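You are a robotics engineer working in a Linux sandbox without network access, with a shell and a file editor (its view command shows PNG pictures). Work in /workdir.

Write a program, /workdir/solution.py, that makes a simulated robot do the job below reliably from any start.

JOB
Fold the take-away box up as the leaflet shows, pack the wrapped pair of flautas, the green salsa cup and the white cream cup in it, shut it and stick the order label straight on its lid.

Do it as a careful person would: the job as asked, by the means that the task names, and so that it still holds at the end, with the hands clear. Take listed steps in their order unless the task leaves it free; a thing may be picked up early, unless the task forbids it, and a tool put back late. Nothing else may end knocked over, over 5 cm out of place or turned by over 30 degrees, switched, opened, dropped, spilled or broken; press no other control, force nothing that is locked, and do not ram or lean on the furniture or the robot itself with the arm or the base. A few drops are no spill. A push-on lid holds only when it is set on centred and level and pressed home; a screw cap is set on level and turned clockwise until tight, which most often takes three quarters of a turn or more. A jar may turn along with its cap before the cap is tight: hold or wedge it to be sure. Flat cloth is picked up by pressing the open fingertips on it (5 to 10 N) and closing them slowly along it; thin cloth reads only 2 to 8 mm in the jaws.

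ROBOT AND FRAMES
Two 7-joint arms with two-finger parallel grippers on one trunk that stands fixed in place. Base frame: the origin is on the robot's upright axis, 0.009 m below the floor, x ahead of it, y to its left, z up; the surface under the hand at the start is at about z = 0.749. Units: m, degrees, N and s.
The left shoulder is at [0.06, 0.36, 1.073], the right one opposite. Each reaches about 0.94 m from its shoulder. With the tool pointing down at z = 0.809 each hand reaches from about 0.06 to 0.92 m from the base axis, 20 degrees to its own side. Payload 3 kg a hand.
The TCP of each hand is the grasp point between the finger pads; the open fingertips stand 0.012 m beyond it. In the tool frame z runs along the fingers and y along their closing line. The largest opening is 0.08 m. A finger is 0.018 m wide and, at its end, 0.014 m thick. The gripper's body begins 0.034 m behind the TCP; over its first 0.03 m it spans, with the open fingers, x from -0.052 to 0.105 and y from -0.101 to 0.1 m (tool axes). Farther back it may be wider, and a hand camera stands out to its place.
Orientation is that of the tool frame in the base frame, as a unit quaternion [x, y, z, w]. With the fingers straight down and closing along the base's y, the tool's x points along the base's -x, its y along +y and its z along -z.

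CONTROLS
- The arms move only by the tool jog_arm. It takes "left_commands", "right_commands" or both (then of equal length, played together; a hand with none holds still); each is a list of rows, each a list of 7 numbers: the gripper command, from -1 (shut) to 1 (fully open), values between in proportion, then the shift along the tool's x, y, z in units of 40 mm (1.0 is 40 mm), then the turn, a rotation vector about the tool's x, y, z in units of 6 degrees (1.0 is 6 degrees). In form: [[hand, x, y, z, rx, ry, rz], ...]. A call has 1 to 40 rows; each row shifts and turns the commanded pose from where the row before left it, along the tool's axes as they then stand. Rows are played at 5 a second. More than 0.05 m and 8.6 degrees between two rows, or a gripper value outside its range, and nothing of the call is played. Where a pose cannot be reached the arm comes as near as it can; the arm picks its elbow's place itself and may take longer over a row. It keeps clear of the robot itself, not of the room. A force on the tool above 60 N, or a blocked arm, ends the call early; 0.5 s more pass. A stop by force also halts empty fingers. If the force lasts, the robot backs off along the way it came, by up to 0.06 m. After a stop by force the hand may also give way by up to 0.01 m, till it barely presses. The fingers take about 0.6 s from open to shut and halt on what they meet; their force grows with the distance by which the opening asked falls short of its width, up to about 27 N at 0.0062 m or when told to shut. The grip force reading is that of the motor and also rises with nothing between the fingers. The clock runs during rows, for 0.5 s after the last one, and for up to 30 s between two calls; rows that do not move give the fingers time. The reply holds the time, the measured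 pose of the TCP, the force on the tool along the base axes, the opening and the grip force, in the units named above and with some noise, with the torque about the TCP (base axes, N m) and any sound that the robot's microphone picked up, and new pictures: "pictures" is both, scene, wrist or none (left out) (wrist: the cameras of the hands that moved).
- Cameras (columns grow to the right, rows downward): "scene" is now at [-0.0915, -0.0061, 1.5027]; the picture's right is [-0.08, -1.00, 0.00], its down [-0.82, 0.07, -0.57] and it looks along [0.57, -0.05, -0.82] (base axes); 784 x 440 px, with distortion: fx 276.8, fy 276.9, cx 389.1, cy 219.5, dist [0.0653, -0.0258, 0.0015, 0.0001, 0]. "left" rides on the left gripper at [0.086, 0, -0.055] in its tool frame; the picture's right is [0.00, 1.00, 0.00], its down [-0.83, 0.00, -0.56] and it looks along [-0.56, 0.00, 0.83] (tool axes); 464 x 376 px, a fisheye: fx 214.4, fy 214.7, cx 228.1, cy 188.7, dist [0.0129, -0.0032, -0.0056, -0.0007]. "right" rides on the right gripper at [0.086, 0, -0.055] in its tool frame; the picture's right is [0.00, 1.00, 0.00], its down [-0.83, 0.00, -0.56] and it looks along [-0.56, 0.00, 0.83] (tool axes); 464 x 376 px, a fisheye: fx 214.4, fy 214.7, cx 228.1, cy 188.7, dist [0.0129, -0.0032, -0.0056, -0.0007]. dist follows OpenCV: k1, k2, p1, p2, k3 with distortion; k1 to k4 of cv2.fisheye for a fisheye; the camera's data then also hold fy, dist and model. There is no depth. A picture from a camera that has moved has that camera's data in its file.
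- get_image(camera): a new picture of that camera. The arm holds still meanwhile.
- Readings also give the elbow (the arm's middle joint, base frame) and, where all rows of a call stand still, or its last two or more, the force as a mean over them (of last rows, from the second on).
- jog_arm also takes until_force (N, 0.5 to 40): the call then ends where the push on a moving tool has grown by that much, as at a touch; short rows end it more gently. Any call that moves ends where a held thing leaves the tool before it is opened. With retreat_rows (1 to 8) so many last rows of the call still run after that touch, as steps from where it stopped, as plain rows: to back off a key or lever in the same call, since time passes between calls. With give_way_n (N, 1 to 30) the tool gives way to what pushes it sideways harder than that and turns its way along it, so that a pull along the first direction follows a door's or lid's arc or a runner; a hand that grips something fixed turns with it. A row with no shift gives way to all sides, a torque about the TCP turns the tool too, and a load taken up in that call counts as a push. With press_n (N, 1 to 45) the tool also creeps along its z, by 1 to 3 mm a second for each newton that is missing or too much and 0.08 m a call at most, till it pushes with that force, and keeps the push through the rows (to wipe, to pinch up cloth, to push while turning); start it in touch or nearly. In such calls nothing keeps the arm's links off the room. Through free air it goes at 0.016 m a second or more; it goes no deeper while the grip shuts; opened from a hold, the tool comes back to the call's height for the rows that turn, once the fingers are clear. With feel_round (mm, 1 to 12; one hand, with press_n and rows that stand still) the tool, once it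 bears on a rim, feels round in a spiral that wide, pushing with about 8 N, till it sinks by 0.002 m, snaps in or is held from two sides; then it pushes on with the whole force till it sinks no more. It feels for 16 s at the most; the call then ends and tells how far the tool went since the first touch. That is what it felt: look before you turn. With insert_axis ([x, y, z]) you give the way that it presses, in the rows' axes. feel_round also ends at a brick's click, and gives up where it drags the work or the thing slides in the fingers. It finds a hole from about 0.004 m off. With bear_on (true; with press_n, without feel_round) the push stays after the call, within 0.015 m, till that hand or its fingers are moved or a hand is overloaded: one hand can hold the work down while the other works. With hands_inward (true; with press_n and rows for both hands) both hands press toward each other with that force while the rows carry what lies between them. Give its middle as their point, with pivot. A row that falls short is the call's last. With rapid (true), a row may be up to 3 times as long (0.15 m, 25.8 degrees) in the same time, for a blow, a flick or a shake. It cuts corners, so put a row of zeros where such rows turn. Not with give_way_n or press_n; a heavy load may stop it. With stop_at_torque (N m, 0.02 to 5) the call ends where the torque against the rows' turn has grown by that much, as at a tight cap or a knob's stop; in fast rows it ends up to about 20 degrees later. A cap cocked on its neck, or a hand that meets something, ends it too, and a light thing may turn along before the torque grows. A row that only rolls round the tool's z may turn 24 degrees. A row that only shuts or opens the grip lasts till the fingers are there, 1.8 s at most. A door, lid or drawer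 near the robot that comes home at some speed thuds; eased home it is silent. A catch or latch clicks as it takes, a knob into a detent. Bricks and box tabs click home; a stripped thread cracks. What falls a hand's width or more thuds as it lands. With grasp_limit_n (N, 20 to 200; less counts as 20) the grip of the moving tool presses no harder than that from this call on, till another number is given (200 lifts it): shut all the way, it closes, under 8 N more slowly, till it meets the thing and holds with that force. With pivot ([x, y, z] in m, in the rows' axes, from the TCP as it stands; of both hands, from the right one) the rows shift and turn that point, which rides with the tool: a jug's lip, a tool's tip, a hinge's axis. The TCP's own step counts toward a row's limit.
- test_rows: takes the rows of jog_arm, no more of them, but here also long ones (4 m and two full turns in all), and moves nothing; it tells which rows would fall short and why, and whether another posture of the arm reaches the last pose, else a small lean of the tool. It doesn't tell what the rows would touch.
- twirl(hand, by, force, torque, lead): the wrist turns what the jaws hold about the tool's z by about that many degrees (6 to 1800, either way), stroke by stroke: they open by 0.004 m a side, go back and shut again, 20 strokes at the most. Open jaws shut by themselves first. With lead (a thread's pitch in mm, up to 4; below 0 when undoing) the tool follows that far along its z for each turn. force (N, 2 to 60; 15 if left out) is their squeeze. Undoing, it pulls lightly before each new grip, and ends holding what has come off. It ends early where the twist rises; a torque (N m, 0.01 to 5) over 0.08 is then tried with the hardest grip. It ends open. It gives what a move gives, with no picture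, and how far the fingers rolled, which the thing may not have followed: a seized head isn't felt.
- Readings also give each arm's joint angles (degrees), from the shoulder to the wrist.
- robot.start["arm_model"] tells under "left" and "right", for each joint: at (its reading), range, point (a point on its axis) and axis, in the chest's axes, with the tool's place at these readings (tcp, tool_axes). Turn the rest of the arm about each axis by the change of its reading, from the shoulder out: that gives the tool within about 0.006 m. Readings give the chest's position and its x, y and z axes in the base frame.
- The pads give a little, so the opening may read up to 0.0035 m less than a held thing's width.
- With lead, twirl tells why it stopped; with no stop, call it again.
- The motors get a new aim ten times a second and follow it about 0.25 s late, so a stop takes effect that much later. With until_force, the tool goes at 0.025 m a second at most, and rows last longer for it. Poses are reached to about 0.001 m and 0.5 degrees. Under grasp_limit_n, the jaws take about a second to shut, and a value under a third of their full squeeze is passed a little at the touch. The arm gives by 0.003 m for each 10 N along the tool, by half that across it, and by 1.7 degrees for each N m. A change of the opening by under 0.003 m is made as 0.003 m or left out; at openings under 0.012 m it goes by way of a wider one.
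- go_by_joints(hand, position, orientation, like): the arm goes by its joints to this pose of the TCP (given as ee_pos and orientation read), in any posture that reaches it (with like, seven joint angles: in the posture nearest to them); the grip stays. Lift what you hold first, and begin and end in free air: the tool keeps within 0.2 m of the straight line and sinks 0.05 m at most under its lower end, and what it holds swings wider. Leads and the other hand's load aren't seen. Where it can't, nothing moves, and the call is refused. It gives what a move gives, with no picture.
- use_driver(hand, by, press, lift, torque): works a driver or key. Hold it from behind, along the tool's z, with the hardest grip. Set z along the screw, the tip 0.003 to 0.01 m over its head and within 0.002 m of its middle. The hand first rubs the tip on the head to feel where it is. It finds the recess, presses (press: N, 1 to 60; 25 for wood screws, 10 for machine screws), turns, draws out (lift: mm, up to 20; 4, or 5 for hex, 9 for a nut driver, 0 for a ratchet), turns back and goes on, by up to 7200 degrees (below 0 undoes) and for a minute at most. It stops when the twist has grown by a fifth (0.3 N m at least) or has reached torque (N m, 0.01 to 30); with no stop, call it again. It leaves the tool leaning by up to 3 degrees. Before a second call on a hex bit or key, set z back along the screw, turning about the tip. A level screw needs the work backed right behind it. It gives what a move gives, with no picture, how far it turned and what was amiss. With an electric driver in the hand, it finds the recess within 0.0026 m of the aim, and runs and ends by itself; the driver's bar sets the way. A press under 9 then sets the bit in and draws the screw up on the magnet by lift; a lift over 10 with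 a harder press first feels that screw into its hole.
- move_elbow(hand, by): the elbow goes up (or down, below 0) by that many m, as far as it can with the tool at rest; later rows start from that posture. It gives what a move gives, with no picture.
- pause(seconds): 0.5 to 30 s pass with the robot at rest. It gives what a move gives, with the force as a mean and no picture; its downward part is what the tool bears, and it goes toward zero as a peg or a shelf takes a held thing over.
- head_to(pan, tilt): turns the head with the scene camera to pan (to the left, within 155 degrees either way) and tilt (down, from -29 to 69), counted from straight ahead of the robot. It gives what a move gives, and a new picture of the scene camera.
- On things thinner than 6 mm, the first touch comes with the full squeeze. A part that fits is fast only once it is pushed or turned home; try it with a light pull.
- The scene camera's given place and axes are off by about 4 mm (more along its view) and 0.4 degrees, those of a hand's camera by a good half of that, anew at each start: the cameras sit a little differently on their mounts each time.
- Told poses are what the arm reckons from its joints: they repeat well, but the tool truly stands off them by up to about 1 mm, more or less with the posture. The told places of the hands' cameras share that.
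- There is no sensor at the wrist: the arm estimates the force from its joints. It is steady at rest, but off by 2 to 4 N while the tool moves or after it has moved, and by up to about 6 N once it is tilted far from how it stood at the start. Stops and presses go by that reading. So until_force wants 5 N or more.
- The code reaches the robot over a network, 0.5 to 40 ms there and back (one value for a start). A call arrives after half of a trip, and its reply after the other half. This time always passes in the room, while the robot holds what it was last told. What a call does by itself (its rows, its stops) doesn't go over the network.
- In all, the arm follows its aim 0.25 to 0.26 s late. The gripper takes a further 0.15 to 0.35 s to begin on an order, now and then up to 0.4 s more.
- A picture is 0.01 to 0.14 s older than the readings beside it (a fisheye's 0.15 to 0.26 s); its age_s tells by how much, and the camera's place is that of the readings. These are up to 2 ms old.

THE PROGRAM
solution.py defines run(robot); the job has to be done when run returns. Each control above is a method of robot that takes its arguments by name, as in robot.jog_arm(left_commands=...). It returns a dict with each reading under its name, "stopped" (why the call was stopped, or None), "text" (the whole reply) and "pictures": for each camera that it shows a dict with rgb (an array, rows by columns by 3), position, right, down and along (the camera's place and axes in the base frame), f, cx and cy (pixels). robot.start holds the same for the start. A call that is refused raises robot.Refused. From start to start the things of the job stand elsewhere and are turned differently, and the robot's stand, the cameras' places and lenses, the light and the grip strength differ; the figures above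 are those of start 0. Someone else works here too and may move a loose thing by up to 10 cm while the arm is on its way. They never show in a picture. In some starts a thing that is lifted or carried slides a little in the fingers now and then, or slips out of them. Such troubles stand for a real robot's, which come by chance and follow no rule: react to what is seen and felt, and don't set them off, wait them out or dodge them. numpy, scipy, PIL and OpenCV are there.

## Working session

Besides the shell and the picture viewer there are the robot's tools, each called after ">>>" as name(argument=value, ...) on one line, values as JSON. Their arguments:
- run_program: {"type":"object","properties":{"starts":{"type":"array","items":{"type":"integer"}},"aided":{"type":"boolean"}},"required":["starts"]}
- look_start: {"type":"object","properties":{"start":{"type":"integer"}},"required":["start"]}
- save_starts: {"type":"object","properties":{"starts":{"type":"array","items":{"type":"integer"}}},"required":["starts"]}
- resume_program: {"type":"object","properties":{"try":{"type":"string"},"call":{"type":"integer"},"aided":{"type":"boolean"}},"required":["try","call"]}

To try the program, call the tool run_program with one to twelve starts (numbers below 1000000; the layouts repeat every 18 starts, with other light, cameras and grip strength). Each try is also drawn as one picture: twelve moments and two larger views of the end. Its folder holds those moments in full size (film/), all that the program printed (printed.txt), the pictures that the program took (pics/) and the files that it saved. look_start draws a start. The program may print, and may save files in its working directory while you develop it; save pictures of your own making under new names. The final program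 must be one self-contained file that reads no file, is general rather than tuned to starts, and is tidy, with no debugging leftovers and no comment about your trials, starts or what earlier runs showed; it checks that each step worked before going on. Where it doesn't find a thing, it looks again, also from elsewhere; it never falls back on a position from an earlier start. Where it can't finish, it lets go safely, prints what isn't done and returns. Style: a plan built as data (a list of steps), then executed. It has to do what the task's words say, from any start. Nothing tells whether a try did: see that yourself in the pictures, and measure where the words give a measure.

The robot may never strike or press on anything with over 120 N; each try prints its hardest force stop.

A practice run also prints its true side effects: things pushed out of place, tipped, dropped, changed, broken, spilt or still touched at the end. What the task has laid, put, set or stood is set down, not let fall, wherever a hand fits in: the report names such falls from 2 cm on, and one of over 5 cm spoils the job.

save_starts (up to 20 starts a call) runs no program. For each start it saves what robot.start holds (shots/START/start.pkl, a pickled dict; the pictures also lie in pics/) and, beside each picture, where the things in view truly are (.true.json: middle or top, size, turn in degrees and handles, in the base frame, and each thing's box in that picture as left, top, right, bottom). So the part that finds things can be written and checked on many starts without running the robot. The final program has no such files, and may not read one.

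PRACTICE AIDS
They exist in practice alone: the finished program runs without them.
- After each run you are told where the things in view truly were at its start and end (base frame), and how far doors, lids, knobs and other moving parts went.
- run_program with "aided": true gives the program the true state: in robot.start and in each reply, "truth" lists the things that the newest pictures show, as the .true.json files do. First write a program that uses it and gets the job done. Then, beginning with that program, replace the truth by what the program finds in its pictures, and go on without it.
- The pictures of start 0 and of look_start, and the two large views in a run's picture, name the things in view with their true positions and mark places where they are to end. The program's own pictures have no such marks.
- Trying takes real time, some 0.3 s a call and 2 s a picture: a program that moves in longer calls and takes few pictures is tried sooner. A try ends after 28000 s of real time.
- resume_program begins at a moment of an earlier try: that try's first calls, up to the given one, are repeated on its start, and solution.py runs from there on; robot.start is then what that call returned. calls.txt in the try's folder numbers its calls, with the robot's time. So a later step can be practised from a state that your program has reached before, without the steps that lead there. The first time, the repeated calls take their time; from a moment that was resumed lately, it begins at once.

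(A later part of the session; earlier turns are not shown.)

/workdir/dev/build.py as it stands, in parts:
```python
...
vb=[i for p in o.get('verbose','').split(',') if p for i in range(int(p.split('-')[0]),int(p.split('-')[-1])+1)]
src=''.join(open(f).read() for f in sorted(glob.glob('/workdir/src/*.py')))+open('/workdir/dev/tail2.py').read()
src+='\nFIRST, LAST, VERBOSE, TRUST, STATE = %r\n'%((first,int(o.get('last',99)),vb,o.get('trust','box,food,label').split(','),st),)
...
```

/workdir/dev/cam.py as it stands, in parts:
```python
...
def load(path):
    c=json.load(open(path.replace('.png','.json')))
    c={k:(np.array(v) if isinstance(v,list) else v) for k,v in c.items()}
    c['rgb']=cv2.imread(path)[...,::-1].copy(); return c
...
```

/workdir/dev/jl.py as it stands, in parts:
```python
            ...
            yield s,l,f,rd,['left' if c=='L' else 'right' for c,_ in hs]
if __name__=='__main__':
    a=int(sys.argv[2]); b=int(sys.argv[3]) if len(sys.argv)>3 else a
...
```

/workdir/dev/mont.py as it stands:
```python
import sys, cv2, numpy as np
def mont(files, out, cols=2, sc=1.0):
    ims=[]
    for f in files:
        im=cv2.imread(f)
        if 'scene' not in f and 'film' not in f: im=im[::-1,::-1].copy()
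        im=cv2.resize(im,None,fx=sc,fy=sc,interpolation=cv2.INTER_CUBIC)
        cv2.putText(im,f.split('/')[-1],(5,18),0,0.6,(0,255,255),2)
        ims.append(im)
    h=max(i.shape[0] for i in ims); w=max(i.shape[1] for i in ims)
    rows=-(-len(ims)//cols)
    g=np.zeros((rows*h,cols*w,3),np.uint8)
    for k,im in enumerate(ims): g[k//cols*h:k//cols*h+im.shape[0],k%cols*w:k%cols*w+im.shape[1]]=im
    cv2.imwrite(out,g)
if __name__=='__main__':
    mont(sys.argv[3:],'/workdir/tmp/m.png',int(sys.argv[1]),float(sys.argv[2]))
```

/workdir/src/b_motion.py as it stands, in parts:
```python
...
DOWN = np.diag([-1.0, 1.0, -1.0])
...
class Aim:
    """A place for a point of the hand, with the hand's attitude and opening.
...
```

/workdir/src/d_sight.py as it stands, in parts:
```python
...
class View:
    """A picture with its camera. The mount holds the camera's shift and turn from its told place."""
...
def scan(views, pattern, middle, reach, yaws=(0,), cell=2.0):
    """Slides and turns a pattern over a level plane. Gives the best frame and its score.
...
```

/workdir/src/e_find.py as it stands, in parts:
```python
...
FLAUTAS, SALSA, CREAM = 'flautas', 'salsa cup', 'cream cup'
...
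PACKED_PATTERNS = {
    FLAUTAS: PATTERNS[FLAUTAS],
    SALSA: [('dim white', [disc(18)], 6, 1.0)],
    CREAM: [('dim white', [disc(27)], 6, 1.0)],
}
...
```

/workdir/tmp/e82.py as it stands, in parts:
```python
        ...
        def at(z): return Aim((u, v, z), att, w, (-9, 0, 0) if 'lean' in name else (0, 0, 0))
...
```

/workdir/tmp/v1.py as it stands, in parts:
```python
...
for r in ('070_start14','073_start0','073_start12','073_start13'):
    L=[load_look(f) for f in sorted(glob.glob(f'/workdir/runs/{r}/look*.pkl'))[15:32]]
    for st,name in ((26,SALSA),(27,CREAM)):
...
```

```bash
cd /workdir
cat src/d_sight.py; python dev/mont.py 4 0.8 $(ls runs/084_start13/pics/*left.png | tail -12 | sed -n '1p;2p;7p;12p') $(ls runs/084_start3/pics/*left.png | tail -12 | sed -n '1p;6p;7p;12p')
```

```text
# ---------------------------------------------------------------- pictures

def ramp(value, low, high):
    return np.clip((value - low) / (high - low), 0, 1)


def rectangle(x0, x1, y0, y1, z=0.0):
    return np.array([(x0, y0, z), (x1, y0, z), (x1, y1, z), (x0, y1, z)], float)


def disc(radius, z=0.0):
    angles = np.arange(0, 360, 10)
    return np.stack([radius * cos(angles), radius * sin(angles), np.full(len(angles), z)], 1)


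def hand_blocks(opening):
    """Point clouds, in tool axes from the fingertips, whose hulls enclose a hand."""
    def block(xs, ys, ups):
        return np.array([(x, y, -up) for x in xs for y in ys for up in ups], float)

    half = opening / 2
    parts = [block((-20, 19), (y, y + 26), (47, 110)) for y in range(-104, 104, 26)]
    for s in (-1, 1):
        parts.append(np.vstack([block((-11, 11), (s * (half - 2), s * (half + 15)), (-2,)),
                                block((-12, 12), (s * (half - 2), s * (half + 28)), (35, 50))]))
    return parts, [block((-55, 45), (-45, 45), (50, 280)), block((30, 112), (-18, 18), (55, 110))]


class View:
    """A picture with its camera. The mount holds the camera's shift and turn from its told place."""

    def __init__(self, camera, picture, mount, hands):
        self.camera, self.lens, self.mount = camera, picture, mount
        self.rgb = cv2.GaussianBlur(np.asarray(picture['rgb'], np.float32), (0, 0), 0.7)
        self.position = 1000 * np.asarray(picture['position'], float)
        self.axes = np.array([picture['right'], picture['down'], picture['along']], float)
        self.paints = {}
        rows, columns = np.indices(self.rgb.shape[:2])
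        inside = np.hypot(columns - picture['cx'], rows - picture['cy']) < picture['f'] * 1.06
        self.clear = np.float32(inside | (picture['model'] != 'fisheye'))
        for name, hand in hands.items():
            near, far = hand_blocks(hand.opening)
            for part in near if name == camera else near + far:
                points = hand.place + part @ hand.axes.T
                if np.all((points - self.position) @ self.axes[2] > -20):
                    cv2.fillConvexPoly(self.clear, cv2.convexHull(np.int32(self.project(points))), 0.0)

    def project(self, points, mount=None):
        mount = self.mount if mount is None else mount
        ray = (np.asarray(points, float) - self.position) @ self.axes.T - mount[:3]
        x, y, z = np.moveaxis(ray - np.cross(np.radians(mount[3:]), ray), -1, 0)
        k = self.lens['dist']
        if self.lens['model'] == 'fisheye':
            r = np.hypot(x, y) + 1e-9
            angle = np.arctan2(r, z)
            scale = angle * np.polyval([*k[::-1], 1], np.minimum(angle, 1.3) ** 2) / r
            x, y = x * scale, y * scale
        else:
            z = np.maximum(z, np.hypot(x, y) / 20 + 1e-6)
            x, y = x / z, y / z
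            r2 = np.minimum(x * x + y * y, 3.0)
            scale = np.polyval([k[4], k[1], k[0], 1], r2) + 2 * k[2] * y + 2 * k[3] * x
            x, y = x * scale + k[3] * r2, y * scale + k[2] * r2
        return np.stack([self.lens['f'] * x + self.lens['cx'], self.lens['fy'] * y + self.lens['cy']], -1)

    def paint(self, name):
        """How much each pixel is of the named colour, from 0 to 1."""
        if name not in self.paints:
            self.paints[name] = np.float32(PAINTS[name](*np.moveaxis(self.rgb + 4, -1, 0)))
        return self.paints[name]

    def plan(self, image, grid):
        """The image as seen at a grid of points, and where it is known."""
        pixels = self.project(grid)
        return sample(image, pixels), sample(self.clear, pixels)


def sample(image, pixels):
    return cv2.remap(image, np.float32(pixels[..., 0]), np.float32(pixels[..., 1]), cv2.INTER_LINEAR)


def greyness(r, g, b):
    return np.minimum(np.minimum(r, g), b) / np.maximum(np.maximum(r, g), b)


def filled(paint):
    return np.maximum(paint, ndimage.binary_erosion(ndimage.binary_fill_holes(paint > 0.4)))


def roughness(image):
    return cv2.blur(np.abs(image - cv2.GaussianBlur(image, (0, 0), 4)), (9, 9))


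PAINTS = {
    'green': lambda r, g, b: ramp(1 - np.maximum(r, b) / g, 0.05, 0.15),
    'lime': lambda r, g, b: ramp(g / r, 0.9, 1.0) * ramp(1 - b / g, 0.12, 0.28) * ramp(r / b, 1.0, 1.15),
    'pink': lambda r, g, b: filled(ramp(r / g, 1.2, 1.35) * ramp((r - g) / np.maximum(r - b, 1), 0.68, 0.8)),
    'orange': lambda r, g, b: ramp(1 - b / r, 0.38, 0.6) * ramp(g / b, 1.15, 1.35) * ramp(r / g, 1.1, 1.25),
    'white': lambda r, g, b: ramp(greyness(r, g, b), 0.72, 0.86) * ramp(g, 60, 200),
    'dim white': lambda r, g, b: ramp(greyness(r, g, b), 0.62, 0.78) * ramp(r, 25, 55),
    'pale': lambda r, g, b: ramp(g / np.maximum(r, b), 0.8, 0.95) * ramp(r, 60, 130),
    'checked': lambda r, g, b: ramp(roughness(g / r), 0.04, 0.1) * ramp(cv2.blur(r / np.maximum(g, b), (9, 9)), 1.05, 1.15),
    'grey': lambda r, g, b: ramp(greyness(r + 25, g + 25, b + 25), 0.68, 0.9),
    'light': lambda r, g, b: np.minimum(np.minimum(r, g), b) / 255,
}


def level_grid(middle, reach, cell):
    """Points of a level plane around the middle; rows run along x, columns along y."""
    xs, ys = (cell * np.arange(-(n // cell), n // cell + 1) for n in np.broadcast_to(reach, 2))
    return np.stack([*np.meshgrid(xs, ys, indexing='ij'), np.zeros((len(xs), len(ys)))], -1) + middle


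def scan(views, pattern, middle, reach, yaws=(0,), cell=2.0):
    """Slides and turns a pattern over a level plane. Gives the best frame and its score.

    The pattern lists (paint, polygons, margin, weight): the polygons are to show the paint,
    and a margin around them is not.
    """
    size = cell * np.ceil(max(np.linalg.norm(np.vstack(polygons), axis=1).max() + margin
                              for _, polygons, margin, _ in pattern) / cell)
    places, grid = level_grid(middle, reach, cell), level_grid(middle, np.add(reach, size), cell)
    eye = np.mean([view.position for view in views], 0) - middle
    maps = {}
    for paint in {part[0] for part in pattern}:
        seen, known = np.swapaxes([view.plan(view.paint(paint), grid) for view in views], 0, 1)
        maps[paint] = ((seen * known).sum(0) + 0.003) / (known.sum(0) + 0.01)
    best = (None, -np.inf)
    for yaw in yaws:
        scores = 0
        for paint, polygons, margin, weight in pattern:
            outside = np.ones((2 * round(size / cell) + 1,) * 2, np.uint8)
            for polygon in polygons:
                rays = polygon @ rz(yaw).T - eye
                flat = eye - rays * eye[2] / np.minimum(rays[:, 2:], -eye[2] / 4)
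                cv2.fillPoly(outside, [np.int32(np.round((flat[:, 1::-1] + size) / cell * 16))], 0, shift=4)
            distance = cell * cv2.distanceTransform(outside, cv2.DIST_L2, 5)
            inner, ring = distance == 0, (distance > 0) & (distance <= margin)
            template = np.float32(inner / inner.sum() - ring / max(ring.sum(), 1))
            scores = scores + weight * cv2.matchTemplate(maps[paint], template, cv2.TM_CCORR)
        if scores.max() > best[1]:
            best = Frame(*places[np.unravel_index(scores.argmax(), scores.shape)], yaw), float(scores.max())
    return best


def trace(view, polygons, paint, reach):
    """Follows the outline of some polygons in a picture and finds the edge that is near it.

    Gives for each find its blend of the polygons' corners, the edge's pixel and the normal,
    and how many places were tried.
    """
    corners = np.vstack(polygons)
    ends = np.cumsum([len(polygon) for polygon in polygons])
    following = np.concatenate([np.roll(ring, -1) for ring in np.split(np.arange(len(corners)), ends[:-1])])
    counts = np.ceil(np.linalg.norm(corners[following] - corners, axis=1) / 7 + 1e-6).astype(int)
    first = np.repeat(np.arange(len(corners)), counts)
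    starts = np.concatenate([np.arange(n) / n for n in counts])[:, None]
    own, rise = np.eye(len(corners))[first], np.eye(len(corners))[following[first]] - np.eye(len(corners))[first]
    blend = own + (starts + 0.5 / counts[first, None]) * rise
    begins, pixels = view.project((own + starts * rise) @ corners), view.project(blend @ corners)
    normals = (pixels - begins)[:, ::-1] * (1, -1)
    normals /= np.linalg.norm(normals, axis=1, keepdims=True) + 1e-9

    cover = np.zeros([3 * n for n in view.clear.shape], np.uint8)
    for ring in np.split(begins, np.cumsum(counts)[ends[:-1] - 1]):
        cv2.fillPoly(cover, [np.int32(np.round(ring * 24))], 255, shift=3)
    near = sample(cover, 3 * (pixels[:, None] + np.array([-5, -3, -0.7, 0.7, 3, 5])[:, None] * normals[:, None])) > 127
    outward, inward = near[:, :2].all(1) & ~near[:, 3:].any(1), near[:, 4:].all(1) & ~near[:, :3].any(1)
    normals[inward] *= -1
    offsets = np.arange(-reach - 3, reach + 3.1, 0.5)
    lines = pixels[:, None] + offsets[:, None] * normals[:, None]
    known = ndimage.minimum_filter1d(sample(view.clear, lines), 13) > 0.99
    tried = (outward | inward) & known[:, len(offsets) // 2]

    colours = sample(view.rgb, lines)
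    if paint:
        shares = sample(view.paint(paint), lines)
        steps = (shares[:, :-12] + shares[:, 4:-8] - shares[:, 8:-4] - shares[:, 12:]) / 2
    else:
        steps = np.sqrt(np.linalg.norm(np.log((colours[:, 3:-9] + 20) / (colours[:, 9:-3] + 20)), axis=2)) * 1.5
    steps = steps * known[:, 6:-6]
    pick = np.argmax(steps * (1 - 0.3 * np.abs(offsets[6:-6]) / reach), 1)
    each = np.arange(len(pick))
    window = colours[each[:, None], pick[:, None] + np.arange(13)]
    contrast = window[:, 0] - window[:, -1]
    mix = np.einsum('ijk,ik->ij', window - window[:, -1:], contrast) / (np.sum(contrast ** 2, 1, keepdims=True) + 1e-6)
    edges = pixels + (offsets[pick] + 0.5 * (np.clip(mix, 0, 1).sum(1) - 0.5))[:, None] * normals
    found = tried & (steps[each, pick] > 0.4)
    return blend[found], edges[found], normals[found], int(tried.sum())


class Fit:
    """Fits a shape's outline to the edges in some pictures.

    The shape makes polygons from the values; the slack tells how far each value may be off.
    It finds the values, their spread and the share of the outline that lies on an edge.
    The mounts of the cameras named in adjust are fitted too.
    """

    def __init__(self, views, shape, guess, slack, paint=None, reaches=(14, 8, 4, 3), adjust=()):
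        count = len(guess)
        prior = np.concatenate([guess, np.zeros(6 * len(adjust))])
        slack = np.concatenate([slack, np.tile([2, 2, 3, 0.2, 0.2, 0.2], len(adjust))])
        change = np.zeros(len(prior))

        def misses(change):
            values = prior + slack * change
            corners = np.vstack(shape(values[:count]))
            mounts = dict(zip(adjust, values[count:].reshape(-1, 6)))
            return np.concatenate([np.sum((view.project(blend @ corners, mounts.get(view.camera)) - edges) * normals, 1)
                                   for view, (blend, edges, normals, _) in zip(views, finds)])

        for reach in reaches:
            finds = [trace(view, shape((prior + slack * change)[:count]), paint, reach) for view in views]
            for _ in range(4):
                miss = misses(change)
                slopes = np.stack([(misses(change + 1e-3 * unit) - miss) / 1e-3 for unit in np.eye(len(change))], 1)
                weighted = slopes.T / (1 + (miss / (0.3 * reach)) ** 2) / max(4, reach)
                firmness = weighted @ slopes + np.eye(len(change))
                change = change - np.linalg.solve(firmness, weighted @ miss + change)
        values = prior + slack * change
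        self.values, self.mounts = values[:count], dict(zip(adjust, values[count:].reshape(-1, 6)))
        self.spread = (slack * np.sqrt(np.diag(np.linalg.inv(firmness))))[:count]
        self.share = np.sum(np.abs(misses(change)) < 2) / max(sum(find[3] for find in finds), 20)
```

View /workdir/tmp/m.png

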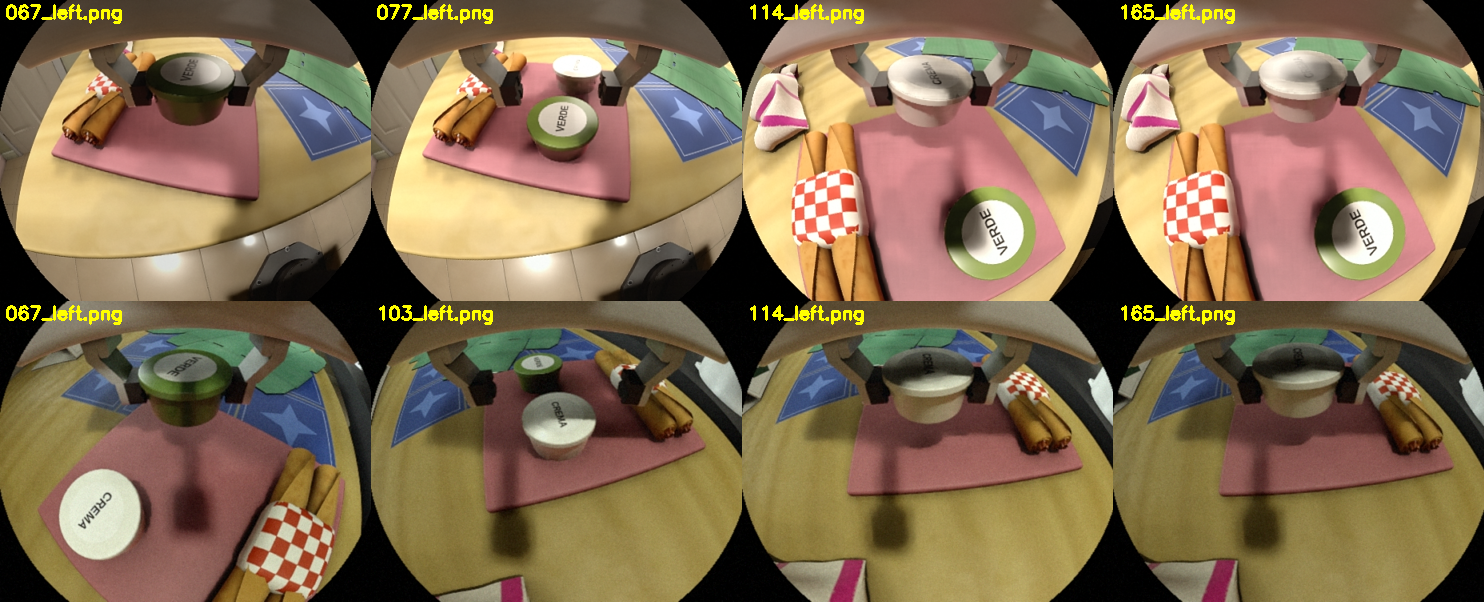

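```bash
cd /workdir && cat > tmp/v5.py <<'P'
import glob,json,pickle
exec(''.join(open(f).read() for f in sorted(glob.glob('/workdir/src/*.py'))))
CAM=np.array([[0,1,0],[-.83,0,-.56],[-.56,0,.83]])
def view_of(f,w):
    j=json.load(open(f.replace('.png','.json'))); j['rgb']=cv2.imread(f)[...,::-1]
    ax=np.array([j['right'],j['down'],j['along']]).T@CAM; ax=Rotation.from_matrix(ax).as_matrix()
    hand=Aim(1000*np.array(j['position'])-ax@(86,0,-67),ax@DOWN,w)
    return View('left',j,np.zeros(6),{'left':hand}),hand
if __name__=='__main__':
  for r in ('084_start13','084_start3'):
    for f in sorted(glob.glob(f'/workdir/runs/{r}/pics/*left.png'))[-18:]:
        v,h=view_of(f,49); print(f[-12:-9],*['%.2f'%scan([v],PACKED_PATTERNS[n],h.at((0,0,-22)),8)[1] for n in (SALSA,CREAM)],end=' | ')
    print()
  for r in ('076_start2','076_start3','076_start4','076_start7'):
    o=[]
    for f in sorted(glob.glob(f'/workdir/runs/{r}/look*.pkl')):
        L=pickle.load(open(f,'rb'))
        if 25<=L['step'][0]<=27 and 'left' in L['pics']:
            h=Aim(**L['hands']['left']); v=View('left',L['pics']['left'],L['mounts']['left'],{'left':h}); o.append([scan([v],PACKED_PATTERNS[n],h.at((0,0,-22)),8)[1] for n in (SALSA,CREAM)])
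    print(r,np.max(o,0))
P
python tmp/v5.py
```

```text
017 0.03 -0.05 | 020 0.01 -0.04 | 024 0.31 0.13 | 034 0.70 0.32 | 045 0.70 0.32 | 056 0.68 0.32 | 067 0.69 0.32 | 077 0.41 0.17 | 088 0.64 0.33 | 096 0.09 0.00 | 100 0.33 0.25 | 103 0.25 0.17 | 114 0.33 0.36 | 124 0.40 0.39 | 135 0.40 0.39 | 145 0.40 0.39 | 155 0.40 0.39 | 165 0.43 0.41 | 
017 0.09 -0.01 | 020 0.01 -0.01 | 024 -0.02 -0.05 | 035 0.73 0.33 | 045 0.73 0.34 | 056 0.73 0.33 | 067 0.74 0.33 | 077 0.73 0.33 | 088 0.84 0.36 | 096 -0.02 -0.06 | 100 0.01 -0.01 | 103 0.24 0.07 | 114 0.29 0.44 | 124 0.26 0.42 | 135 0.25 0.41 | 145 0.25 0.43 | 155 0.27 0.46 | 165 0.17 0.28 | 
076_start2 [0.33358821 0.23123702]
076_start3 [0.26747695 0.14804254]
076_start4 [0.25844604 0.24173784]
076_start7 [0.28796461 0.32565334]
```

```bash
cd /workdir && sed -i "s/^if __name__=='__main__':/PACKED_PATTERNS[CREAM]=[('dim white',[disc(26),disc(23,-12),disc(20,-23)],0,0.5),('dim white',[disc(28),disc(25,-12),disc(22,-24)],10,0.5)]\n&/" tmp/v5.py && python tmp/v5.py
```

```text
017 0.03 0.08 | 020 0.01 0.06 | 024 0.31 0.29 | 034 0.70 0.35 | 045 0.70 0.35 | 056 0.68 0.35 | 067 0.69 0.35 | 077 0.41 0.33 | 088 0.64 0.36 | 096 0.09 0.05 | 100 0.33 0.35 | 103 0.25 0.32 | 114 0.33 0.61 | 124 0.40 0.63 | 135 0.40 0.63 | 145 0.40 0.63 | 155 0.40 0.62 | 165 0.43 0.63 | 
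017 0.09 0.05 | 020 0.01 0.09 | 024 -0.02 0.14 | 035 0.73 0.34 | 045 0.73 0.34 | 056 0.73 0.34 | 067 0.74 0.34 | 077 0.73 0.34 | 088 0.84 0.35 | 096 -0.02 0.02 | 100 0.01 0.10 | 103 0.24 0.30 | 114 0.29 0.51 | 124 0.26 0.49 | 135 0.25 0.48 | 145 0.25 0.49 | 155 0.27 0.52 | 165 0.17 0.44 | 
076_start2 [0.33358821 0.35397822]
076_start3 [0.26747695 0.28495246]
076_start4 [0.25844604 0.60532224]
076_start7 [0.28796461 0.49094218]
```

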